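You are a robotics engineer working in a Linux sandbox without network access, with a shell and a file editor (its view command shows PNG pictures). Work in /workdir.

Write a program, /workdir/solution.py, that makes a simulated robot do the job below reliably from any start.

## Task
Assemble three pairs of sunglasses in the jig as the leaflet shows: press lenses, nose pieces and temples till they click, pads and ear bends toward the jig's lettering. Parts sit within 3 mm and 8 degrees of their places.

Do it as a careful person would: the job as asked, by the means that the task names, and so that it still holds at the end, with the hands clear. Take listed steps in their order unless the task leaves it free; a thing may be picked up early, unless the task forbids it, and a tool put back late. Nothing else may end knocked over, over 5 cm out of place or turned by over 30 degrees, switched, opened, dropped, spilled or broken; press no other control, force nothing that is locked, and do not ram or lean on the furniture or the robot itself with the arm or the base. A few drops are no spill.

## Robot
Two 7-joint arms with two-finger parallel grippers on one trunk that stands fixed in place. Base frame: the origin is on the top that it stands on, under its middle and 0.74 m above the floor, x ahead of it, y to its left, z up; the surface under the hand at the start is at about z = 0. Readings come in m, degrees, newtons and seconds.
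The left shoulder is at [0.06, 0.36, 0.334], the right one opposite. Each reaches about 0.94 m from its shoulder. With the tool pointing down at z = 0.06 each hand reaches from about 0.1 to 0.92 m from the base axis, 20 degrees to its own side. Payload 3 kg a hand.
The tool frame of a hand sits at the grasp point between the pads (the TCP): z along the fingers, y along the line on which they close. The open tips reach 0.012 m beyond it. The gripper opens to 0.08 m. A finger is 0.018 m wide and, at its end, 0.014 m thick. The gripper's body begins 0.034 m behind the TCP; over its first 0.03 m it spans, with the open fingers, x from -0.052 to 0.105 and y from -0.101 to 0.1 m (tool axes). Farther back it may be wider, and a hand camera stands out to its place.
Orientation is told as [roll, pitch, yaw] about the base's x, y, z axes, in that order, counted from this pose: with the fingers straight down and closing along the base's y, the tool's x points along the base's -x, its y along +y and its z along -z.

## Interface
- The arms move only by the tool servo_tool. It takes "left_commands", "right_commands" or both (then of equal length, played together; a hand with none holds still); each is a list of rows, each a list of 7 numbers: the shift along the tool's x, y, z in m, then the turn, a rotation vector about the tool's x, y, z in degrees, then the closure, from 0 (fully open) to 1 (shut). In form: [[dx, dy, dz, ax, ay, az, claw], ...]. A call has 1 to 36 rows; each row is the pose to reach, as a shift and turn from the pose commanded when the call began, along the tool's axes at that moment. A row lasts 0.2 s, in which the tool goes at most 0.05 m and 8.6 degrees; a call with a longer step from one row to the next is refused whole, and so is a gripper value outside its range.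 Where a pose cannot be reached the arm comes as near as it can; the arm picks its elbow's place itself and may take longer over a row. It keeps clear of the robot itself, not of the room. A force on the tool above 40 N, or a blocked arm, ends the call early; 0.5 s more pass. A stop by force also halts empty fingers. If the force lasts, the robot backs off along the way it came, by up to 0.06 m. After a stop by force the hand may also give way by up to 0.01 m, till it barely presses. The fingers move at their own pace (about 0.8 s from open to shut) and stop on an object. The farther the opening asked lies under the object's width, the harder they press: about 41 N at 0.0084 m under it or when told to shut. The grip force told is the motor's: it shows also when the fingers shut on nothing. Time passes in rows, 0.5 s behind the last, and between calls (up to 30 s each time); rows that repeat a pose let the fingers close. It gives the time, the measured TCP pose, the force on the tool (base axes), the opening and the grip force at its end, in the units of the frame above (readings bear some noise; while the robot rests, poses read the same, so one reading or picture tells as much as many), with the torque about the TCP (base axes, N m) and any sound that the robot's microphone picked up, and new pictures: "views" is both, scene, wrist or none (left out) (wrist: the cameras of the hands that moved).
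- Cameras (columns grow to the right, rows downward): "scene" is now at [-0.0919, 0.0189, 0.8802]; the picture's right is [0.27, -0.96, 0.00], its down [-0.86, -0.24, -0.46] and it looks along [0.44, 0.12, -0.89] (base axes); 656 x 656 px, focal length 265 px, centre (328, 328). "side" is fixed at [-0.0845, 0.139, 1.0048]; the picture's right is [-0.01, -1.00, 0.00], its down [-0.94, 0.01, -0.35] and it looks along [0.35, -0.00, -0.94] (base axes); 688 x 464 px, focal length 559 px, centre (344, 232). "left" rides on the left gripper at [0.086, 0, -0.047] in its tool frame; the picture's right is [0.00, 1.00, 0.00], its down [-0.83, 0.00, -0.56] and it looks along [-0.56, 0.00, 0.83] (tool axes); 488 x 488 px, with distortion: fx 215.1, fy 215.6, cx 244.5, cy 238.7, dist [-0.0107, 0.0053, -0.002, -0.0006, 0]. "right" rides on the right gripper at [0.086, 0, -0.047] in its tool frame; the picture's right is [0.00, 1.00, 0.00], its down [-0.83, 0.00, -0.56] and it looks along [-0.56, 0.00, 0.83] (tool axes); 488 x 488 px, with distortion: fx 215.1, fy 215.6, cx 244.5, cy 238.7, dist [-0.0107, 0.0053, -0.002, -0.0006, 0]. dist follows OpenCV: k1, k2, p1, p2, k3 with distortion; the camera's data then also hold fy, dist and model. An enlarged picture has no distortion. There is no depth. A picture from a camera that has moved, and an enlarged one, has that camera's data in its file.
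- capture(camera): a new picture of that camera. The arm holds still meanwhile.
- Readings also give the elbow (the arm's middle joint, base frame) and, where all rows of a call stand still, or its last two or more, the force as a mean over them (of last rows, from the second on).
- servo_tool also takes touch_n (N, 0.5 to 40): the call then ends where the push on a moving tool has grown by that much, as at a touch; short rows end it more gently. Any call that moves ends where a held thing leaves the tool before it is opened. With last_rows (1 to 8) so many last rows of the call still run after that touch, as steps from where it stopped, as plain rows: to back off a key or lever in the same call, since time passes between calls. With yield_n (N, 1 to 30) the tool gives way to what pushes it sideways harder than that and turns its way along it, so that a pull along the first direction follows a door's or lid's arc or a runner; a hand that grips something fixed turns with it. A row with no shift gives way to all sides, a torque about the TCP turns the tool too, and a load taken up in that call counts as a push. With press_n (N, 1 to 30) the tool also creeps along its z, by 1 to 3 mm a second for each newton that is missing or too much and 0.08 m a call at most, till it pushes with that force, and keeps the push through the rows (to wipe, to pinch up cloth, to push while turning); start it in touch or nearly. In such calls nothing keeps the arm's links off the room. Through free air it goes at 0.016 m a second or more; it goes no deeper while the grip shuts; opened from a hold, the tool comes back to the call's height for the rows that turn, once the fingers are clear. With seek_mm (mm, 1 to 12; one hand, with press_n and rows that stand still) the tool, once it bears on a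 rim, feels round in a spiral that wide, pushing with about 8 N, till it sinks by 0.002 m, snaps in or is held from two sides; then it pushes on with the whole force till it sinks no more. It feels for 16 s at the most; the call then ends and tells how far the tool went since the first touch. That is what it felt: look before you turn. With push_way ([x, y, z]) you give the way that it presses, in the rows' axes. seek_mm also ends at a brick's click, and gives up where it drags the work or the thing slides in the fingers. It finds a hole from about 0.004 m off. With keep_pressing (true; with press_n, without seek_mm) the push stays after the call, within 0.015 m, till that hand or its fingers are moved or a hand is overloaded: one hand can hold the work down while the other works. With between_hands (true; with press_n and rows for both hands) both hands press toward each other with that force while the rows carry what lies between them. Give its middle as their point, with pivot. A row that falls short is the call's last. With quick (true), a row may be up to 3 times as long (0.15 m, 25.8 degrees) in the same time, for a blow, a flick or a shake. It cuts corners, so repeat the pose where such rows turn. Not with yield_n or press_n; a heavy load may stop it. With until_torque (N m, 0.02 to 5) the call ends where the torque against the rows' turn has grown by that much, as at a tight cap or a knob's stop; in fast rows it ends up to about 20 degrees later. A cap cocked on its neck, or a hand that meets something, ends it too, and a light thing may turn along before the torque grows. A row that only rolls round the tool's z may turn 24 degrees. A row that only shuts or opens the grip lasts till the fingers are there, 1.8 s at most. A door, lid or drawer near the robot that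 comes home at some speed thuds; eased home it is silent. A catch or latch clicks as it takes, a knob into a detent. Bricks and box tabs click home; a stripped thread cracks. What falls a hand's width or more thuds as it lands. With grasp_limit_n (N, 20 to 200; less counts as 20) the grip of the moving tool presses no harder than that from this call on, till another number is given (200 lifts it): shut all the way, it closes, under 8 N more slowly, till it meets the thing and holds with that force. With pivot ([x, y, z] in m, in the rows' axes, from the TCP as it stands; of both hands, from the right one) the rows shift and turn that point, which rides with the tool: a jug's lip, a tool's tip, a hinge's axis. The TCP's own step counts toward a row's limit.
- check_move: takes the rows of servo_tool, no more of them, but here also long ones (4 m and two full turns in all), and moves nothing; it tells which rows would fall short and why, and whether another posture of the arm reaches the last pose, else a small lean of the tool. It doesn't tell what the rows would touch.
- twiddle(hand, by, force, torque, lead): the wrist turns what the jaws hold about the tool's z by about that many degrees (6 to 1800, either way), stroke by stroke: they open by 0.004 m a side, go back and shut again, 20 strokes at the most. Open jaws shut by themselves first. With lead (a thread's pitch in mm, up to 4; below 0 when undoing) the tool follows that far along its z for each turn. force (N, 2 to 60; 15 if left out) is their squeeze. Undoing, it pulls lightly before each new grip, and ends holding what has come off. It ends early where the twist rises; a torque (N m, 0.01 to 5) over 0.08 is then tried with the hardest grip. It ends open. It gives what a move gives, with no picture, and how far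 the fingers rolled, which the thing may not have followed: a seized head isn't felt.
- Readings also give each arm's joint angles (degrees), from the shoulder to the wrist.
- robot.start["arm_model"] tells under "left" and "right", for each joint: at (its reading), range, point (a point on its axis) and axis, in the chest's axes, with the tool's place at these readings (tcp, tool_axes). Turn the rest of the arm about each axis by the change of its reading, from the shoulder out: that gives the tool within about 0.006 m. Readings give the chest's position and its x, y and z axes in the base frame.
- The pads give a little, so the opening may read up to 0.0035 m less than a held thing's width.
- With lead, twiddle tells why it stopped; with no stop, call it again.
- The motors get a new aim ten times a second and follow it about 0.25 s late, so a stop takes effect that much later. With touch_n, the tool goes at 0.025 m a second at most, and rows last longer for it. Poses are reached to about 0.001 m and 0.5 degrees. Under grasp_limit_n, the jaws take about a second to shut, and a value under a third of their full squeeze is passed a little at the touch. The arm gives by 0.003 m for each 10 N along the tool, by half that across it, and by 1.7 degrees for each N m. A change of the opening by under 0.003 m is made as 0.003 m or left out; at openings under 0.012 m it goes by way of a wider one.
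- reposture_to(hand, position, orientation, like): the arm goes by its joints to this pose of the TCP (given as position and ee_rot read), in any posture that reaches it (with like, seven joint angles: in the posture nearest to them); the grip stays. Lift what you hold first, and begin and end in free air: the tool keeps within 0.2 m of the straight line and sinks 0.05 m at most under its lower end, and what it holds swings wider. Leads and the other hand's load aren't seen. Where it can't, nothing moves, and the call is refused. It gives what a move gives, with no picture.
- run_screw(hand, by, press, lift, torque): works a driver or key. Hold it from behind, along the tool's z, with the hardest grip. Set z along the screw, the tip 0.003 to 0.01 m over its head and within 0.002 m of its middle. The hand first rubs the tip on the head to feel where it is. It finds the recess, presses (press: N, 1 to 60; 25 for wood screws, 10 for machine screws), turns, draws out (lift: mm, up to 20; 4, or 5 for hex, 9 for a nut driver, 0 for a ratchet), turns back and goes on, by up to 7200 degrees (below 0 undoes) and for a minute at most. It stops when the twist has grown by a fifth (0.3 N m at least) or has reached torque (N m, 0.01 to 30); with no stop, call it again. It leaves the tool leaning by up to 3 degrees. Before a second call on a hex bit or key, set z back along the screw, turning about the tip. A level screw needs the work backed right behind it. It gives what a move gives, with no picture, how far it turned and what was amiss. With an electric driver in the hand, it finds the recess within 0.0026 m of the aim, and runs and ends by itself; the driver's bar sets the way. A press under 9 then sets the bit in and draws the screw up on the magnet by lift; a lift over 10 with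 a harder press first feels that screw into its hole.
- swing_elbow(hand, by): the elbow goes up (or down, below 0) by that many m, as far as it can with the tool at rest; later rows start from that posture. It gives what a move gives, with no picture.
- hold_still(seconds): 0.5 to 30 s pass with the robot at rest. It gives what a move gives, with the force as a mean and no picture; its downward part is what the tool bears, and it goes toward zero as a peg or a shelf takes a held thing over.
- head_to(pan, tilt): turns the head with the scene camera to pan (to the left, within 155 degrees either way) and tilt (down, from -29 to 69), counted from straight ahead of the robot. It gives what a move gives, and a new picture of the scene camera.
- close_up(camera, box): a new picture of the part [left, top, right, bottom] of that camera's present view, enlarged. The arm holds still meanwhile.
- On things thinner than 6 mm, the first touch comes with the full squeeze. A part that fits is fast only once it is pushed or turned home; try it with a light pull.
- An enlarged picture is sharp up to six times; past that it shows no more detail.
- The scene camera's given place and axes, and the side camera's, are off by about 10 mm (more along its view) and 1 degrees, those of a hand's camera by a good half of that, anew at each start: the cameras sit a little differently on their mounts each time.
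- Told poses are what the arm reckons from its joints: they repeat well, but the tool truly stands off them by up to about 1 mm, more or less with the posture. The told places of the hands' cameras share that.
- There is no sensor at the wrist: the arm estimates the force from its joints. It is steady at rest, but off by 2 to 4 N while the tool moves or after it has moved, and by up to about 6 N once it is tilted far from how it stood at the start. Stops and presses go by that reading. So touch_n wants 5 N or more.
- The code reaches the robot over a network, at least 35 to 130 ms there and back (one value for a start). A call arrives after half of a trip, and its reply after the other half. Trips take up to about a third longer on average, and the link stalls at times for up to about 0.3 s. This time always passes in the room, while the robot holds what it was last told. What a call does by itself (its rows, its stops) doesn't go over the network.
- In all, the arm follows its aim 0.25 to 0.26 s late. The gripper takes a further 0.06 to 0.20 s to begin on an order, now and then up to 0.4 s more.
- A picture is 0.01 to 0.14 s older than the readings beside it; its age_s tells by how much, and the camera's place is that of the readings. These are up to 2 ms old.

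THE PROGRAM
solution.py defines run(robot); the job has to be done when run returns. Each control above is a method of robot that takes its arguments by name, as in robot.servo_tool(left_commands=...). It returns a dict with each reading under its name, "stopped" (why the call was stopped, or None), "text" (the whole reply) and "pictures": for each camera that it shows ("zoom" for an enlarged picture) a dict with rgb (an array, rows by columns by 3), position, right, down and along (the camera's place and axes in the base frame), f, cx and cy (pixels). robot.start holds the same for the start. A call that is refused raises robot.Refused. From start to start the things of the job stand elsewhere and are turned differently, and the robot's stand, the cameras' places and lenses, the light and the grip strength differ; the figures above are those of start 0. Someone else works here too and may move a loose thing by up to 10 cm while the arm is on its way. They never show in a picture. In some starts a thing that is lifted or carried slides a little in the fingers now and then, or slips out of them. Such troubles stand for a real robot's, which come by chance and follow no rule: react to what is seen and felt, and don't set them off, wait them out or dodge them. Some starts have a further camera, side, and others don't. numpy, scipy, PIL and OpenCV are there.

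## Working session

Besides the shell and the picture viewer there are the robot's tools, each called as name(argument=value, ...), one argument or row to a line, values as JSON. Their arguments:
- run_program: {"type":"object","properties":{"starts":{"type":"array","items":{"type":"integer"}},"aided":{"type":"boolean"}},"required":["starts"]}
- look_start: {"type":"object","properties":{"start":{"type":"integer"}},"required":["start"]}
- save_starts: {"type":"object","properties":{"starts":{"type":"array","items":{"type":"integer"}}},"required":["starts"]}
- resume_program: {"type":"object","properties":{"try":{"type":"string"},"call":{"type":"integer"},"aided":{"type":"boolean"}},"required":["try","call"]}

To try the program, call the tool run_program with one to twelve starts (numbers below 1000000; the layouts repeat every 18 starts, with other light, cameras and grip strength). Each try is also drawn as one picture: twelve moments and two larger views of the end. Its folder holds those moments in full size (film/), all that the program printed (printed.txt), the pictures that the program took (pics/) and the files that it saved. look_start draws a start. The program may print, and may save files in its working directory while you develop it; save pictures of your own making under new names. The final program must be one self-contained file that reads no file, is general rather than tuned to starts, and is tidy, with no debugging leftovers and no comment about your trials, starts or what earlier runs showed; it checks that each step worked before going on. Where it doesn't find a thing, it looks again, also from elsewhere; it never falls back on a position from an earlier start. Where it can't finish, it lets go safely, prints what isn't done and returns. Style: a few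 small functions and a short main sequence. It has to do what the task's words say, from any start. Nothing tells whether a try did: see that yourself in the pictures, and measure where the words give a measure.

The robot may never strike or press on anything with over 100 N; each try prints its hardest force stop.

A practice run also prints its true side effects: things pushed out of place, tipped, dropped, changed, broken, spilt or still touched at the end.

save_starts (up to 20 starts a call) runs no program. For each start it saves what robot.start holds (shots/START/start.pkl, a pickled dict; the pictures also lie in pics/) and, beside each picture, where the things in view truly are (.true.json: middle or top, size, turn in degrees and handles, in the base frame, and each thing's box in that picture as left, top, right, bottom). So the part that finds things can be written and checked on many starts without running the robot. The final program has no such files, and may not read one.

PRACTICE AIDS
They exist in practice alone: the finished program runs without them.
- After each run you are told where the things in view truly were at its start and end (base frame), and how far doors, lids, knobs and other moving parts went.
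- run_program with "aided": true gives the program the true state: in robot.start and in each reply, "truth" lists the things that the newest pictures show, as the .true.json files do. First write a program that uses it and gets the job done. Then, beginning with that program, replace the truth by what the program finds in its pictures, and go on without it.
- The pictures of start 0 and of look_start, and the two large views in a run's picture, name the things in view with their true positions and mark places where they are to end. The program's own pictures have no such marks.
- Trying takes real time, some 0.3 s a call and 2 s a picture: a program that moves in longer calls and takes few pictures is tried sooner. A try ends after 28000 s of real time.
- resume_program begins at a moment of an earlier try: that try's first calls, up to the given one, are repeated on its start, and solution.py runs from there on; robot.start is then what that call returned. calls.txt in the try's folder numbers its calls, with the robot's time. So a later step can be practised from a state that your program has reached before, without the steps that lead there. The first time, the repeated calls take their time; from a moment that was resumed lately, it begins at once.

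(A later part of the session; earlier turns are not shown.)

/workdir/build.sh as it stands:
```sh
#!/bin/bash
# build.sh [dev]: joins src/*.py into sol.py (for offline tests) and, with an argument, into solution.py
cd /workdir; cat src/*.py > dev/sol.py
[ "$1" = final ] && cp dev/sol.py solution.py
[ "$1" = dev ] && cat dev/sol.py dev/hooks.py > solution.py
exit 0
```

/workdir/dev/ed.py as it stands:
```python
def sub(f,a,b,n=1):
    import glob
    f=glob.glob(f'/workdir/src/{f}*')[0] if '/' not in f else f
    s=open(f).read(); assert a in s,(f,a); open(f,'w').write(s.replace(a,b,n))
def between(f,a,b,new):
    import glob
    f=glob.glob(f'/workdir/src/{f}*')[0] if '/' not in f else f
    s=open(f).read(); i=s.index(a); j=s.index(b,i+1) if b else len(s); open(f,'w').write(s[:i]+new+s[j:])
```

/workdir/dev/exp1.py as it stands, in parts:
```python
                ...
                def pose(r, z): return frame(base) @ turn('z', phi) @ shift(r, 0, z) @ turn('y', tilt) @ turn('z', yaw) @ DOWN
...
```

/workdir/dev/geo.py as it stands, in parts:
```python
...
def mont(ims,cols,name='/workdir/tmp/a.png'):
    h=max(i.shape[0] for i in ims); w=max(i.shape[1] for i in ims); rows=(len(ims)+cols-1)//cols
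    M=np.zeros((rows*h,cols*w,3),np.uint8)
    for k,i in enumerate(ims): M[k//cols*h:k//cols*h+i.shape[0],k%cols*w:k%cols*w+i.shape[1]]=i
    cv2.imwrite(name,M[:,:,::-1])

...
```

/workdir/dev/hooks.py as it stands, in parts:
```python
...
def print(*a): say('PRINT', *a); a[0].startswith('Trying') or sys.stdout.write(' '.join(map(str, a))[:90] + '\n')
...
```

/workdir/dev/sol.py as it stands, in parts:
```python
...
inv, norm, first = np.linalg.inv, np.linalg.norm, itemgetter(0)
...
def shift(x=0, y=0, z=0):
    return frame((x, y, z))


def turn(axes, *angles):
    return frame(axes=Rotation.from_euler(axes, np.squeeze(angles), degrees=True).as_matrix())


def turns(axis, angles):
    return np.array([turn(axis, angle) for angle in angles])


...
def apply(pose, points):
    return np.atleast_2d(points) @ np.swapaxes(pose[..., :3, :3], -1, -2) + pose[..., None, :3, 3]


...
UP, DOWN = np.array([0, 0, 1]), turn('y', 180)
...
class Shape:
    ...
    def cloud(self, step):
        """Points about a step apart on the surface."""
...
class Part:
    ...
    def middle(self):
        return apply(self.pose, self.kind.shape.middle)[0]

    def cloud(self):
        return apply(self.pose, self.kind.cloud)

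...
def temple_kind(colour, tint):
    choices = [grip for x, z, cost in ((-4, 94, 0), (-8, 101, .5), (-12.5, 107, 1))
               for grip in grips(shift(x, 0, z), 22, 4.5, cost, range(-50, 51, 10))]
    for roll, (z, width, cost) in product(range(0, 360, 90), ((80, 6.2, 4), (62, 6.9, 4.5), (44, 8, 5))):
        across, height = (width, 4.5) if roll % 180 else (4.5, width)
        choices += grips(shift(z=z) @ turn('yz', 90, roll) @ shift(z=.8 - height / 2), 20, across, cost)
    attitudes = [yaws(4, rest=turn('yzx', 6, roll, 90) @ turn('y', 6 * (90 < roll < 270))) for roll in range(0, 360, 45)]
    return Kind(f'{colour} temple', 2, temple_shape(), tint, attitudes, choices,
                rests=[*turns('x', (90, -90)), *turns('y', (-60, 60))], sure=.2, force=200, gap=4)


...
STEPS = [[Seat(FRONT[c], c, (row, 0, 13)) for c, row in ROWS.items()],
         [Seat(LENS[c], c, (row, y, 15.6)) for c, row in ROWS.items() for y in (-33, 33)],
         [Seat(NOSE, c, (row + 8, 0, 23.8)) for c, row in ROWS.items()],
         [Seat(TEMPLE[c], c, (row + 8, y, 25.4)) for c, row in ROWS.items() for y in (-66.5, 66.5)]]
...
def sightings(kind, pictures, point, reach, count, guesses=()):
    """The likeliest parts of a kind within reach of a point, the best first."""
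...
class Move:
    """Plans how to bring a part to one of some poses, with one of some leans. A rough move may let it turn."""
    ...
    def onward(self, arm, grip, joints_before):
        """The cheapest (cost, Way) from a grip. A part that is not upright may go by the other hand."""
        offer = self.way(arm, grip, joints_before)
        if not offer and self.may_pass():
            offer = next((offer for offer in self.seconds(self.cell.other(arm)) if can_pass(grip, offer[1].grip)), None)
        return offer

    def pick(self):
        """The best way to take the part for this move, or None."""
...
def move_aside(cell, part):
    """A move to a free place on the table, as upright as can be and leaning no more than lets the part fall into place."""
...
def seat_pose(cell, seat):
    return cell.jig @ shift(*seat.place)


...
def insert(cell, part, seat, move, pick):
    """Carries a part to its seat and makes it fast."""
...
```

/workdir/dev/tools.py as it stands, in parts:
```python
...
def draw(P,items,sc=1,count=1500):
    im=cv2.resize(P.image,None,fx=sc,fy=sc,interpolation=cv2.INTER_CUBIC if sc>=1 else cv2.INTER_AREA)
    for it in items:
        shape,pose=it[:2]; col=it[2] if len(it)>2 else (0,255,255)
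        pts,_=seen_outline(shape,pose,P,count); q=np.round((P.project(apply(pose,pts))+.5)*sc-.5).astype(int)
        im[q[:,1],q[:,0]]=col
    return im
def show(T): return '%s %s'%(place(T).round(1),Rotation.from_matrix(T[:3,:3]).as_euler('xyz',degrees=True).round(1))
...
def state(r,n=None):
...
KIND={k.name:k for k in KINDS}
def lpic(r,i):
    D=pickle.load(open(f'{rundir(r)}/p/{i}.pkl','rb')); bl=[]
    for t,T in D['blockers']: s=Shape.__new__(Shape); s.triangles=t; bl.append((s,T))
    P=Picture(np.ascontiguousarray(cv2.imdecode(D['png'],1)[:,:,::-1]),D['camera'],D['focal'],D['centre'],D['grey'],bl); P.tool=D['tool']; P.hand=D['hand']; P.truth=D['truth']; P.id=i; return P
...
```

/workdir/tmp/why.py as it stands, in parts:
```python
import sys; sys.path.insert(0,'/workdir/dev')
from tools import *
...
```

```bash
cd /workdir && python - <<'E'
import sys; sys.path.insert(0,'/workdir/dev')
from ed import *
sub('40',"turn('yzx', 6, roll, 90) @ turn('y', 6 * (90 < roll < 270))","turn('yzx', 12, roll, 90)")
E
./build.sh dev; cat > tmp/w5.py <<'E'
import sys; sys.path.insert(0,'/workdir/tmp')
from why import *
r='033_start37'; c=state(r,982); ims=[]
for name,ids,pt,reach,cnt in [('red temple',[128],(-50,375),80,2),('red temple',[130],(-50,375),80,2),('red temple',[279],(-50,375),80,2),('red temple',[280,281],(-96,387),20,1),('red temple',[282,283],(-96,387),20,1),('cream temple',[271],(-50,75),80,2),('cream temple',[272,273],(-60,115),20,1),('cream temple',[299,300],(-60,115),20,1),('cream temple',[301,302],(-70,125),20,1)]:
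    k=KIND[name]; P=[lpic(r,i) for i in ids]; t=time.time()
    F=sightings(k,P,apply(c.jig,np.r_[pt,14])[0],reach,cnt)
    print(ids,'%.0fs'%(time.time()-t),['%.2f'%f.merit for f in F[:6]],F and (apply(inv(c.jig),F[0].middle()).round(),F[0].pose[2,:3]))
    ims.append(draw(P[0],[(k.shape,F[0].pose)] if F else [],.7,300))
mont(ims,5)
E
python tmp/w5.py
```

```text
[128] 3s ['0.23', '0.20', '0.18', '0.17', '0.16', '0.15'] (array([[-98., 382.,   7.]]), array([-0.98,  0.18,  0.09]))
[130] 3s ['0.24', '0.22', '0.19', '0.19', '0.18', '0.17'] (array([[-98., 400.,   2.]]), array([0.81, 0.  , 0.59]))
[279] 4s ['0.25', '0.20', '0.19', '0.19', '0.19', '0.18'] (array([[-98., 385.,   5.]]), array([-0.97,  0.11, -0.21]))
[280, 281] 6s ['0.34', '0.28', '0.26', '0.19', '0.14', '0.13'] (array([[-97., 387.,   5.]]), array([ 0.99, -0.02,  0.13]))
[282, 283] 6s ['0.23', '0.18', '0.17', '0.16', '0.12', '0.11'] (array([[-96., 383.,   3.]]), array([0.98, 0.  , 0.19]))
[271] 4s ['0.28', '0.26', '0.18', '0.14', '0.14', '0.14'] (array([[-55., 124.,   0.]]), array([-0.97, -0.09, -0.24]))
[272, 273] 6s ['0.46', '0.45', '0.44', '0.22', '0.19', '0.18'] (array([[-60., 121.,   9.]]), array([ 0.97, -0.2 ,  0.14]))
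[299, 300] 6s ['0.37', '0.19', '0.18', '0.17', '0.16', '0.16'] (array([[-60., 120.,  11.]]), array([ 0.97, -0.19,  0.16]))
[301, 302] 6s ['0.41', '0.41', '0.40', '0.39', '0.21', '0.17'] (array([[-61., 120.,   8.]]), array([0.99, 0.03, 0.16]))
```

```bash
cd /workdir && cat > tmp/w6.py <<'E'
import sys; sys.path.insert(0,'/workdir/tmp')
from why import *
r='033_start37'; c=state(r,982)
for b in c.arms: b.joints,b.pose,b.width=b.parked,b.parking,30
for name,ids,pt,seat in [('red temple',[280,281],(-96,387),3),('cream temple',[272,273],(-60,115),1),('cream temple',[301,302],(-70,125),1)]:
    k=KIND[name]; P=[lpic(r,i) for i in ids]
    p=sightings(k,P,apply(c.jig,np.r_[pt,14])[0],20,1)[0]; gap=c.heights(p.cloud()).min(); print('gap',gap); p.pose=shift(z=-max(gap,-1.5)*(gap<2.5))@p.pose
    c.parts.append(p); t=time.time()
    m=Move(c,p,seat_pose(c,STEPS[3][seat])[None],turns('x',[0])); k1=m.pick(); print(name,k1 and (k1.stop.arm.name,k1.grip.cost,show(k1.stop.pose@DOWN),show(k1.grip.pose@DOWN)),'%.0f'%(time.time()-t))
    if k1: o=m.onward(k1.stop.arm,k1.grip,k1.stop.joints); print('  then',o[1].stop.arm.name,show(o[1].stop.pose@DOWN))
    m=move_aside(c,p); k1=m.pick(); print(' aside',k1 and (k1.stop.arm.name,k1.grip.cost,show(k1.stop.pose@DOWN)),'%.0f'%(time.time()-t))
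    if k1: o=m.onward(k1.stop.arm,k1.grip,k1.stop.joints); print('  then',o[1].stop.arm.name,show(o[1].stop.pose@DOWN),show(o[1].goal))
    c.parts.remove(p)
E
python tmp/w6.py
```

```text
gap -3.6747739738072456
red temple None 3
 aside None 4
gap -0.6497004823877184
cream temple None 4
 aside None 6
gap -1.5492067381282268
cream temple None 3
 aside None 5
```

```bash
cd /workdir && wc -l src/*.py && cat src/80_job.py
```

```text
   86 src/10_geometry.py
  167 src/20_shapes.py
  243 src/30_vision.py
  186 src/40_parts.py
  226 src/50_arm.py
  165 src/60_plan.py
  211 src/70_cell.py
  529 src/80_job.py
 1813 total
# ---------------------------------------------------------------- taking and placing

Pick = namedtuple('Pick', 'twin grip stop')
Way = namedtuple('Way', 'grip goal stop')
ABOVE, BACK, ALOFT = shift(z=5), shift(z=-60), shift(420, 0, 480)


def approach_with(room, pose, kind, grip, joints_before):
    return room.approach(pose, hand_boxes(grip.width, grip.opening), joints_before, kind.box, pose @ inv(grip.pose))


def spares_palm(kind, grip):
    return clearance(ALOFT @ [grip.pose], hand_boxes(0, 0)[:5], apply(ALOFT, kind.cloud))[0] > 0


def can_pass(grip, second):
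    """Tells whether a second hand can come to a gripped part, and the first one leave it, without their touching."""
    pose, steps = inv(grip.pose) @ second.pose, np.linspace(np.eye(4), BACK, 5)
    return all(clearance(ALOFT @ poses, hand_boxes(second.width, second.opening),
                         apply(ALOFT, hand_cloud(round(grip.width), round(grip.opening), step)), 7).min() > 6
               for poses, step in ((pose[None], 15), (pose @ steps, 5), (inv(steps) @ pose, 5)))


class Move:
    """Plans how to bring a part to one of some poses, with one of some leans. A rough move may let it turn."""

    def __init__(self, cell, part, goals, leans, costs=0, rough=False):
        self.cell, self.part, self.kind, self.goals, self.leans, self.rough = cell, part, part.kind, goals, leans, rough
        self.costs = costs + norm(twist(leans), axis=1)[:, None] / 8
        self.room, self.seconds = cache(lambda arm: cell.room(arm, part)), cache(self.second_grips)

    def ends(self, arm, grip):
        """The goals tipped by each lean of the hand, as low as before, and rough costs of them."""
        tipped = self.goals @ (grip.pose @ self.leans @ inv(grip.pose))[:, None]
        tipped[..., 2, 3] += lowest(self.goals, self.kind.hull) - lowest(tipped, self.kind.hull)
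        costs = self.costs + reach_estimate(arm, tipped @ grip.pose) + (np.inf if grip.rough > self.rough else 0)
        return costs.ravel(), tipped.reshape(-1, 4, 4)

    def way(self, arm, grip, joints_before):
        """The cheapest (cost, Way) on which an arm sets the part down."""
        def price(goal):
            offer = approach_with(self.room(arm), above @ goal @ grip.pose, self.kind, grip, joints_before)
            return offer and (offer[0], Way(grip, goal, offer[1]))

        above = shift(z=2 * (self.part is arm.held)) @ ABOVE
        costs, goals = self.ends(arm, grip)
        return cheapest([(costs[k], [goals[k]]) for k in np.argsort(costs)[:40]], price, 2)

    def may_pass(self):
        return self.part.pose[2, 2] < .5 and self.kind is not NOSE and not self.rough

    def second_grips(self, arm):
        """The (cost, Way) pairs that an arm has if the part is passed to it, the cheapest first."""
        offers = [self.way(arm, grip, arm.parked) for grip in self.kind.grips if spares_palm(self.kind, grip)]
        return sorted([(6 + cost + way.grip.cost, way) for cost, way in filter(None, offers)], key=first)

    def onward(self, arm, grip, joints_before):
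        """The cheapest (cost, Way) from a grip. A part that is not upright may go by the other hand."""
        offer = self.way(arm, grip, joints_before)
        if not offer and self.may_pass():
            offer = next((offer for offer in self.seconds(self.cell.other(arm)) if can_pass(grip, offer[1].grip)), None)
        return offer

    def pick(self):
        """The best way to take the part for this move, or None."""
        def hope(arm, grip):
            passes = self.seconds(self.cell.other(arm))[:1] if self.may_pass() else []
            return min([self.ends(arm, grip)[0].min(), *map(first, passes)])

        def price(arm, twin, grip):
            start = approach_with(self.room(arm), part.pose @ twin @ grip.pose, kind, grip, arm.joints)
            end = start and spares_palm(kind, grip) and self.onward(arm, grip, start[1].joints)
            return end and (start[0] + end[0] - hope(arm, grip), Pick(twin, grip, start[1]))

        part, kind = self.part, self.kind
        rough = part.rough_grips() if self.rough or self.may_pass() else []
        choices = product(self.cell.arms, [*product(kind.twins, kind.grips), *product([np.eye(4)], rough)])
        options = [(grip.cost + self.cell.switch_cost(arm) + reach_estimate(arm, part.pose @ twin @ grip.pose), (arm, twin, grip))
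                   for arm, (twin, grip) in choices]
        best = cheapest([(cost + hope(arm, grip), (arm, twin, grip)) for cost, (arm, twin, grip) in options if cost < np.inf],
                        price, 6)


def spot(cell, arm, part, spread, blockers):
    """The pose of a part as it is seen from just before it."""
    kind = part.kind
    picture = arm.snap(part.middle(), kind.shape.radius + 15, [*cell.blockers(part), *blockers])
    pose = fit(kind.shape, part.pose, [picture], spread, max(kind.grain, .35))
    seen = merit(kind, pose, [picture]) > kind.sure / 2 and norm(apply(pose, kind.shape.middle) - part.middle()) < 3.5 * spread[0]
    return pose if seen else None


def close_on(arm, part, grip, goal):
    """Shuts the fingers on a part, near the tool pose of a grip. Tells whether they hold it."""
    arm.jaws(0, grasp_limit_n=part.kind.force)
    if -max(2.5, grip.width / (3 if grip.rough else 4.5)) < arm.width - grip.width < 2.5:
        x, _, z = place(inv(goal) @ arm.pose)
        arm.held, arm.grip = part, grip._replace(pose=grip.pose @ shift(x, 0, z), width=arm.width)
        part.was_held = True
    return bool(arm.held)


def take(cell, part, pick):
    """Grips a part and lifts it. A lens lies lower if it is upside down."""
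    arm, grip = pick.stop.arm, pick.grip
    cell.go(pick.stop)
    arm.jaws(grip.opening)
    if (pose := spot(cell, arm, part, (1, 1, .5, .5, .5, 1.5, 0), [])) is None:
        raise Gone(part, 'is no longer where it was')
    goal, deeper = pose @ pick.twin @ grip.pose, 1.2 * part.may_be_flipped()
    if arm.lower(shift(z=-deeper) @ goal) > part.kind.slack + deeper or not close_on(arm, part, grip, goal):
        arm.failures.append(goal)
        arm.release(grip.opening)
    arm.rise(pick.stop.hover[2, 3])
    if not arm.held:
        raise Mishap(f'the fingers missed a {part.kind.name}')


def let_go(arm, stop):
    """Opens the fingers and rises. A part that clings to a pad is taken down again and peeled off."""
    low, cloud = arm.pose, arm.held.cloud() if arm.held else None
    for _ in range(4):
        arm.release(arm.grip.opening)
        arm.rise(stop.hover[2, 3])
        if cloud is None or clearance(arm.pose[None], hand_boxes(0, 0), cloud)[0] < 1:
            return
        arm.jaws(0)
        if arm.width < 1.5:
            return
        arm.lower(low)
        arm.release(arm.width + 6)
        arm.play(low @ shift(z=2) @ turns('z', (8, 15, 8, 0, -8, -15, -8, 0)))


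def seeming_shift(shape, pose, picture):
    """How far off a thing seems in a picture, as a motion in the base frame. It is nothing where it is unclear."""
    grain = .55 if shape is JIG else .3
    seen = fit(shape, pose, [picture], (1.2, 1.2, .5, .15, .15, .3, 0), grain)
    return seen @ inv(pose) if support(shape, seen, picture, grain) > .3 else np.eye(4)


def measure_hold(arm, others=()):
    """Finds how the held part lies in the fingers."""
    part, kind = arm.held, arm.held.kind
    pictures = [arm.snap(part.middle(), kind.shape.radius + 8), *others]
    poses = [fit(kind.shape, part.pose, pictures, spread, kind.grain / 1.5, arm.grip.pose)
             for spread in ((1, .5, .5, .4, 1.5, 1, 0), (3, .5, 3, 1.5, 8, 2, 0))]
    marks = [merit(kind, pose, pictures) for pose in poses]
    part.pose = poses[int(marks[1] > 1.15 * marks[0] + .03)]
    arm.grip = arm.grip._replace(pose=inv(part.pose) @ arm.pose)


def line_up(cell, goal):
    """Measures the held part, and the jig or a lens's front, from above a goal. Returns the goal as found.

    A temple is also seen from the side."""
    arm, part, others = cell.arm, cell.arm.held, []
    fronts = [(front.kind.shape, front.pose) for front in cell.parts if front.seat and front.kind in FRONT.values()
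              and part.kind in LENS.values() and norm(place(front.pose - goal)) < 40]
    picture = arm.snap(place(goal), 115, [*cell.blockers(), (part.kind.shape, part.pose)])
    error = seeming_shift(*[*fronts, (JIG, cell.jig)][0], picture)
    if part.stands():
        others.append(cell.glance(place(part.pose), 115, arm.pose[:3, 1]))
        others[0].camera = error @ inv(seeming_shift(JIG, cell.jig, others[0])) @ others[0].camera
    if not arm.grip.rough:
        measure_hold(arm, others)
    return error @ goal


def check_side(cell):
    """Holds a lens edge-on before the parked hand's camera, where its bow tells which way up it is."""
    arm, other, lens = cell.arm, cell.other(cell.arm), cell.arm.held
    shown = frame(place(other.pose @ other.camera)) @ turn('yz', 29, -45 * np.sign(other.base[1])) @ shift(400)
    poses = [pose for pose in shown @ yaws(90) @ arm.grip.pose if abs(pose[:3, 1] @ shown[:3, 0]) < .5]
    offer = cheapest([(reach_estimate(arm, pose), (pose, pose, arm.joints)) for pose in poses], cell.room(arm).posture)
    if not offer:
        raise Mishap(f'a {lens.kind.name} cannot be shown to the camera')
    cell.go(offer[1])
    bows = []
    for tilt in turns('y', range(-9, 10, 3)):
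        arm.glide(shown @ tilt @ inv(shown) @ offer[1].pose)
        picture = other.snap(lens.middle(), 40, [arm.outline()])
        pose = fit(lens.kind.shape, lens.pose, [picture], (1.5, 1.5, 1.5, 2, 2, 1, 0), .25)
        bows.append(bow(picture, frame(place(pose), shown[:3, :3]), .75 * arm.width / 2))
    lens.may_have_tumbled = False
    arm.grip = arm.grip._replace(pose=lens.kind.flips[int(min(bows)[1] < 0)] @ arm.grip.pose)
    lens.pose = arm.pose @ inv(arm.grip.pose)


def meeting(cell, second):
    """Stops high above the table at which the idle hand comes to a second grip on the held part."""
    arms, grips = (cell.arm, cell.other(cell.arm)), np.array([cell.arm.grip.pose, second.pose])
    rooms = [cell.room(arm, cell.arm.held) for arm in arms]
    across = Rotation.align_vectors([(0, -arms[0].base[1], 0)], [grips[0, :3, 2] - grips[1, :3, 2]])[0].as_matrix()
    grips = frame(axes=across) @ shift(*-place(grips).mean(0)) @ grips

    def price(poses):
        offers = [room.posture(pose, pose @ BACK, room.arm.joints) for room, pose in zip(rooms, poses)]
        return all(offers) and (sum(map(first, offers)), [stop for _, stop in offers])

    options = [ALOFT @ roll @ grips for roll in turns('y', range(0, 360, 20))]
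    if offer := cheapest([(2 * poses[:, 2, 2].sum(), [poses]) for poses in options], price, 18):
        return offer[1]
    raise Mishap('the hands cannot meet')


def hand_over(cell, second):
    """Passes the held part to the other hand."""
    part, (giving, taking) = cell.arm.held, meeting(cell, second)
    giver, taker = giving.arm, taking.arm
    cell.go(giving)
    giver.glide(giving.pose)
    measure_hold(giver)
    try:
        taker.jaws(second.opening)
        travel(taking, cell.room(taker))
        pose = spot(cell, taker, part, (2, 2, 2, 1, 1, 1, 0), [giver.outline()])
        if pose is None or np.abs(twist(inv(taking.pose) @ pose @ second.pose)).max() > 10:
            raise Mishap(f'a {part.kind.name} has turned in the fingers')
        if taker.glide(pose @ second.pose, 3, touch_n=8)['stopped'] or not close_on(taker, part, second, pose @ second.pose):
            raise Mishap(f'a {part.kind.name} could not be passed on')
        cell.arm, giver.held = taker, None
    finally:
        idle = cell.other(cell.arm)
        idle.release(giver.grip.opening if idle is giver else second.opening)
        idle.glide(idle.aim @ BACK, 4)
        cell.park(idle)


def set_on(cell, way, gap):
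    """Lowers the held part until it touches within a gap above its goal. Returns the stop that served."""
    arm, kind, (_, goal, stop) = cell.arm, cell.arm.held.kind, way
    cell.go(stop)
    for _ in range(3):
        pose = line_up(cell, goal) @ arm.grip.pose
        if np.abs(twist(inv(stop.pose) @ ABOVE @ pose)).max() > 8:
            if not (offer := approach_with(cell.room(arm), ABOVE @ pose, kind, arm.grip, arm.joints)):
                break
            cell.go(stop := offer[1])
            continue
        try:
            if arm.lower(shift(z=-2) @ pose) < gap + 2:
                return stop
        except Gone as gone:
            if gone.part.pose[2, 3] - goal[2, 3] < gap and not gone.part.stands():
                return stop
            raise
        arm.rise(stop.hover[2, 3])
    arm.failures.append(stop.pose)
    raise Mishap(f'a {kind.name} does not go down')


def deliver(move, gap):
    """Brings the held part to a goal of a move, in this hand or the other. Returns the stop at which it touches."""
    cell = move.cell
    offer = move.onward(cell.arm, cell.arm.grip, cell.arm.joints)
    if not offer:
        raise Mishap(f'a {move.kind.name} cannot be set down as it is held')
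    if offer[1].stop.arm is not cell.arm:
        hand_over(cell, offer[1].grip)
    cell.arm.snapped = False
    return set_on(cell, offer[1], gap)


def ground_plan(cell, part, height):
    """The places of all that reaches above a height round a part, to be searched."""
    points = np.vstack([cell.room(arm, part).points for arm in cell.arms])
    return KDTree(points[(points[:, 2] > height) & (points[:, 2] < 200), :2])


def site_costs(cell, part, middles):
    """How awkward some places would be for a part: far off, hard to reach, hemmed in or no change. Chance varies retries."""
    costs = (1, .5) @ np.sort([reach_estimate(arm, frame(middles) @ DOWN) for arm in cell.arms], 0)
    for height, wanted, weight in ((0, 60, 1.5), (10, 55, 4), (40, 150, 6)):
        costs += weight * np.maximum(0, 1 - ground_plan(cell, part, height).query(middles[:, :2])[0] / wanted)
    distances = norm(middles - part.middle(), axis=1)
    return costs + distances / 500 + 3 * (distances < 80) + rng.random(len(costs)) * max(0, part.tries - 1)


def move_aside(cell, part):
    """A move to a free place on the table, as upright as can be and leaning no more than lets the part fall into place."""
    kind, low, chosen = part.kind, ground_plan(cell, part, 0), []
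    leans = np.array([0, *np.outer((10, 20, 30, 40, 55), (-1, 1)).flat])
    spots = cell.jig @ [shift(x, y) @ yaw for x, y, yaw in product(range(-245, 240, 40), range(-380, 500, 40), yaws(45))]
    for rest in kind.rests:
        lying = rest @ shift(*-kind.shape.middle)
        x, y, z = apply(lying, kind.cloud).T
        steadiness = max(0, np.degrees(np.arctan(min(np.ptp(x), np.ptp(y)) / 2 / (z.mean() - z.min()))) - 5)
        goals = spots @ shift(z=-z.min()) @ lying
        goals = goals[low.query(apply(goals, kind.cloud[::15])[..., :2], distance_upper_bound=30)[0].min(1) > 28]
        costs = site_costs(cell, part, apply(goals, kind.shape.middle)[:, 0]) + angle(rest[:3, 2], UP) / 6
        chosen += [(goals[k], np.where(abs(leans) > steadiness, np.inf, costs[k])) for k in np.argsort(costs)[:48]]
    goals, costs = map(np.array, zip(*chosen))
    return Move(cell, part, goals, turns('y', leans), costs.T, True)


def set_aside(cell, part):
    """Moves a part to a free place from where it is easy to take."""
    move = move_aside(cell, part)
    if not (pick := move.pick()):
        return nudge(cell, part)
    take(cell, part, pick)
    let_go(cell.arm, deliver(move, 8))


def fingertips(cell, point, tilts):
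    """Yields (cost, arm, pose) for the ways to bring shut fingertips down on a point."""
    leaning = np.array([turn('y', tilt) @ DOWN @ shift(5.5 * np.sign(tilt), 0, -12) for tilt in tilts])
    poses = frame(point, level(cell.arm.aim @ DOWN, 0)[:3, :3]) @ np.vstack(np.array(yaws(30))[:, None] @ leaning)
    for arm in cell.arms:
        costs = angle(-poses[:, :3, 2], UP) / 8 + norm(twist(inv(arm.pose) @ poses)[:, 3:], axis=1) / 100
        costs += cell.switch_cost(arm) + reach_estimate(arm, poses)
        yield from ((cost, arm, pose) for cost, pose in zip(costs, poses) if cost < np.inf)


def press_home(cell, part, spot):
    """Presses on a part with the shut fingertips, above a spot. Tells whether it clicked."""
    room = cache(lambda arm: cell.room(arm, part))
    ways = fingertips(cell, spot + UP * part.kind.cloud[:, 2].max(), range(-30, 31, 15))
    offer = cheapest([(cost, (arm, ABOVE @ pose)) for cost, arm, pose in ways],
                     lambda arm, pose: room(arm).approach(pose, hand_boxes(0, 0), arm.joints))
    if not offer:
        raise Mishap(f'a {part.kind.name} cannot be pressed where it lies')
    stop, arm = offer[1], offer[1].arm
    arm.jaws(0)
    cell.go(stop)
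    arm.snapped = False
    if arm.lower(shift(z=-7) @ stop.pose) > 5.7 or not arm.press():
        arm.failures.append(stop.pose)
    arm.rise(stop.hover[2, 3])
    return arm.snapped


def strokes(cell, part):
    """Yields (cost, start, way) for fingertips that shove a part a short way, where nothing holds it back."""
    cloud, others = part.cloud(), [(other.kind.shape, other.pose) for other in cell.parts if other is not part]
    heights, low = relief([(STATION, cell.jig), *cell.blockers(part), *others]), cloud[:, 2].min()
    ways = np.vstack([oval(0, 0, 0, length, length, count=18) for length in (40, 65)])
    for way, cost in zip(ways, site_costs(cell, part, part.middle() + ways)):
        gaps = heights(cloud + np.linspace(0, way, 25)[:, None]).min(1)
        for height in np.linspace(low + 1, cloud[:, 2].max() - 2.5, 4) if gaps.min() > gaps[0] - 1 else []:
            rear = min(cloud[cloud[:, 2] > height + 1.5], key=way.dot)
            aside = abs(np.cross(unit(way), rear - part.middle())[2])
            start = np.r_[rear[:2], height] - 17 * unit(way) + rng.uniform(-7, 7) * np.cross(UP, unit(way))
            yield cost + aside / 10 + (height - low) / 15, start, way + 5 * unit(way)


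def nudge(cell, part):
    """Shoves a part that cannot be gripped where it lies."""
    room, hand = cache(cell.room), hand_boxes(0, 0)
    others = room(cell.arm, part).points
    others = others[norm(others - part.middle(), axis=1) < 300]

    def price(arm, pose, way):
        poses = frame(np.linspace(0, way, 8)) @ pose
        if clearance(poses, hand[5:], others, 1).min() > .5 and clearance(poses, hand[:5], others, 1).min() > .5:
            offer = room(arm).approach(pose, hand, arm.joints)
            return offer and room(arm, part).approach(poses[-1], hand, arm.joints) and (offer[0], (offer[1], way))

    offer = cheapest([(cost + more, (arm, pose, way)) for cost, start, way in strokes(cell, part)
                      for more, arm, pose in fingertips(cell, start, range(-45, 46, 15))], price)
    if not offer:
        raise Mishap(f'a {part.kind.name} cannot be moved from where it lies')
    stop, way = offer[1]
    stop.arm.jaws(0)
    cell.go(stop)
    stop.arm.failures.append(stop.pose)
    if stop.arm.lower(stop.pose) < 2:
        stop.arm.glide(frame(way) @ stop.pose, 3, touch_n=10)
        part.pose = frame(.85 * place(stop.arm.pose - stop.pose)) @ part.pose
    stop.arm.rise(stop.hover[2, 3])


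# ---------------------------------------------------------------- the job

def seat_pose(cell, seat):
    return cell.jig @ shift(*seat.place)


def loose(cell, kind=None):
    return [part for part in cell.parts if kind in (part.kind, None) and not part.seat]


def in_the_way(cell, part, goal, margin=5):
    """The loose parts that lie on a part, or within a margin of where it is to go. A front would wall small ones in."""
    here, there = KDTree(part.cloud()[:, :2]), KDTree(apply(goal, part.kind.cloud)[:, :2])

    def hinders(other):
        points = other.cloud()
        gaps, nearest = here.query(points[:, :2])
        covers = (gaps < 1.5).any() and np.median((points[:, 2] - part.cloud()[nearest, 2])[gaps < 1.5]) > 0
        walled = part.kind in FRONT.values() and other.kind not in FRONT.values()
        return there.query(points[:, :2])[0].min() < margin + 15 * walled or covers and not part.stands()

    return [other for other in loose(cell) if other is not part and not other.stands() and hinders(other)]


def misfit(part, goal):
    """How far any point of a part is from where it would be at a pose."""
    return min(norm(apply(part.pose @ twin, part.kind.cloud) - apply(goal, part.kind.cloud), axis=1).max()
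               for twin in part.kind.twins)


def measure(cell, part):
    if not part.stands() and not cell.inspect(part):
        raise Gone(part, 'is no longer where it was')


def make_fast(cell, part, seat):
    """Checks a front in its nest, or presses another part until it clicks. One that will not may be upside down."""
    goal, clicks = seat_pose(cell, seat), part.kind not in FRONT.values()
    if not (clicks and press_home(cell, part, place(goal))):
        measure(cell, part)
        if misfit(part, goal) > 3.5:
            raise Mishap(f'a {part.kind.name} does not lie on its seat')
        if clicks and not press_home(cell, part, place(goal)):
            part.pose = part.pose @ NOSE.flips[part.kind is NOSE]
            raise Mishap(f'a {part.kind.name} did not click')
    part.pose, part.seat = goal, seat


def insert(cell, part, seat, move, pick):
    """Carries a part to its seat and makes it fast."""
    take(cell, part, pick)
    if part.may_be_flipped():
        check_side(cell)
    stop, arm = deliver(move, part.kind.gap), cell.arm
    if part.stands() and not arm.press():
        arm.rise(stop.hover[2, 3])
        raise Mishap(f'a {part.kind.name} did not click')
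    let_go(arm, stop)
    if arm.snapped and part.kind not in FRONT.values():
        part.pose, part.seat = seat_pose(cell, seat), seat
    else:
        make_fast(cell, part, seat)


def work_on(cell, seat):
    """Fills a seat, or does what has to be done before it can be filled."""
    if all(part.is_doubtful() for part in loose(cell, seat.kind)):
        cell.search()
    if not loose(cell, seat.kind):
        raise Mishap(f'a {seat.kind.name} was not found')
    goal = seat_pose(cell, seat)
    part = min(loose(cell, seat.kind),
               key=lambda part: (misfit(part, goal) > 10, part.tries // 2, len(in_the_way(cell, part, goal))))
    part.tries += 1
    hindrances = in_the_way(cell, part, goal)
    if not hindrances:
        measure(cell, part)
        if misfit(part, goal) < 3.5 and part.tries % 2:
            return make_fast(cell, part, seat)
        move = Move(cell, part, goal[None], turns('x', part.kind.leans))
        if pick := move.pick():
            return insert(cell, part, seat, move, pick)
        hindrances = (in_the_way(cell, part, part.pose, 15), in_the_way(cell, part, goal, 30), [])[part.tries % 3]
    if hindrances:
        part = min(hindrances, key=lambda other: other.tries)
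        part.tries += 1
        measure(cell, part)
    set_aside(cell, part)


def free_hand(cell):
    """Lays the held part in a free place, or as a last resort straight down."""
    arm = cell.arm
    for _ in range(3):
        if arm.held:
            try:
                let_go(arm, deliver(move_aside(cell, arm.held), 8))
            except Gone:
                raise
            except Mishap:
                arm.rise(arm.pose[2, 3] + 20)
    if arm.held:
        stop = Stop(arm, arm.pose, arm.pose, arm.joints)
        arm.lower(shift(z=-arm.held.cloud()[:, 2].min()) @ arm.pose)
        let_go(arm, stop)


def recover(cell, mishap):
    """Frees the hand after a mishap, and looks for a part that has gone."""
    try:
        cell.arm.rise(cell.arm.pose[2, 3] + 20)
        free_hand(cell)
    except Gone as gone:
        mishap = gone
    if isinstance(mishap, Gone):
        cell.parts.remove(mishap.part)
        cell.search(mishap.part.middle())


def open_seats(cell, seats):
    return [seat for seat in seats if seat not in [part.seat for part in cell.parts]]


def do_step(cell, seats):
    """Fills the seats of one of the leaflet's steps, those first that nothing is in the way of."""
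    tries = Counter()

    def trouble(seat):
        goal = seat_pose(cell, seat)
        return tries[seat] // 3 + min([len(in_the_way(cell, part, goal)) for part in loose(cell, seat.kind)], default=9)

    while open_seats(cell, seats):
        seat = min(open_seats(cell, seats), key=trouble)
        tries[seat] += 1
        if tries[seat] > 15:
            raise Mishap(f'gave up on a {seat.kind.name}')
        try:
            work_on(cell, seat)
        except Mishap as mishap:
            print(f'Trying again: {mishap}.')
            recover(cell, mishap)


def run(robot):
    cell = Cell(robot)
    try:
        cell.prepare()
        for seats in STEPS:
            do_step(cell, seats)
    except Mishap as mishap:
        print(f'Stopped: {mishap}.')
    undone = [f'{seat.kind.name} of the {seat.colour} pair' for seats in STEPS for seat in open_seats(cell, seats)]
    print('Not done: ' + ', '.join(undone) if undone else 'All three pairs are assembled.')
    with suppress(Mishap):
        cell.park(cell.arm)
```

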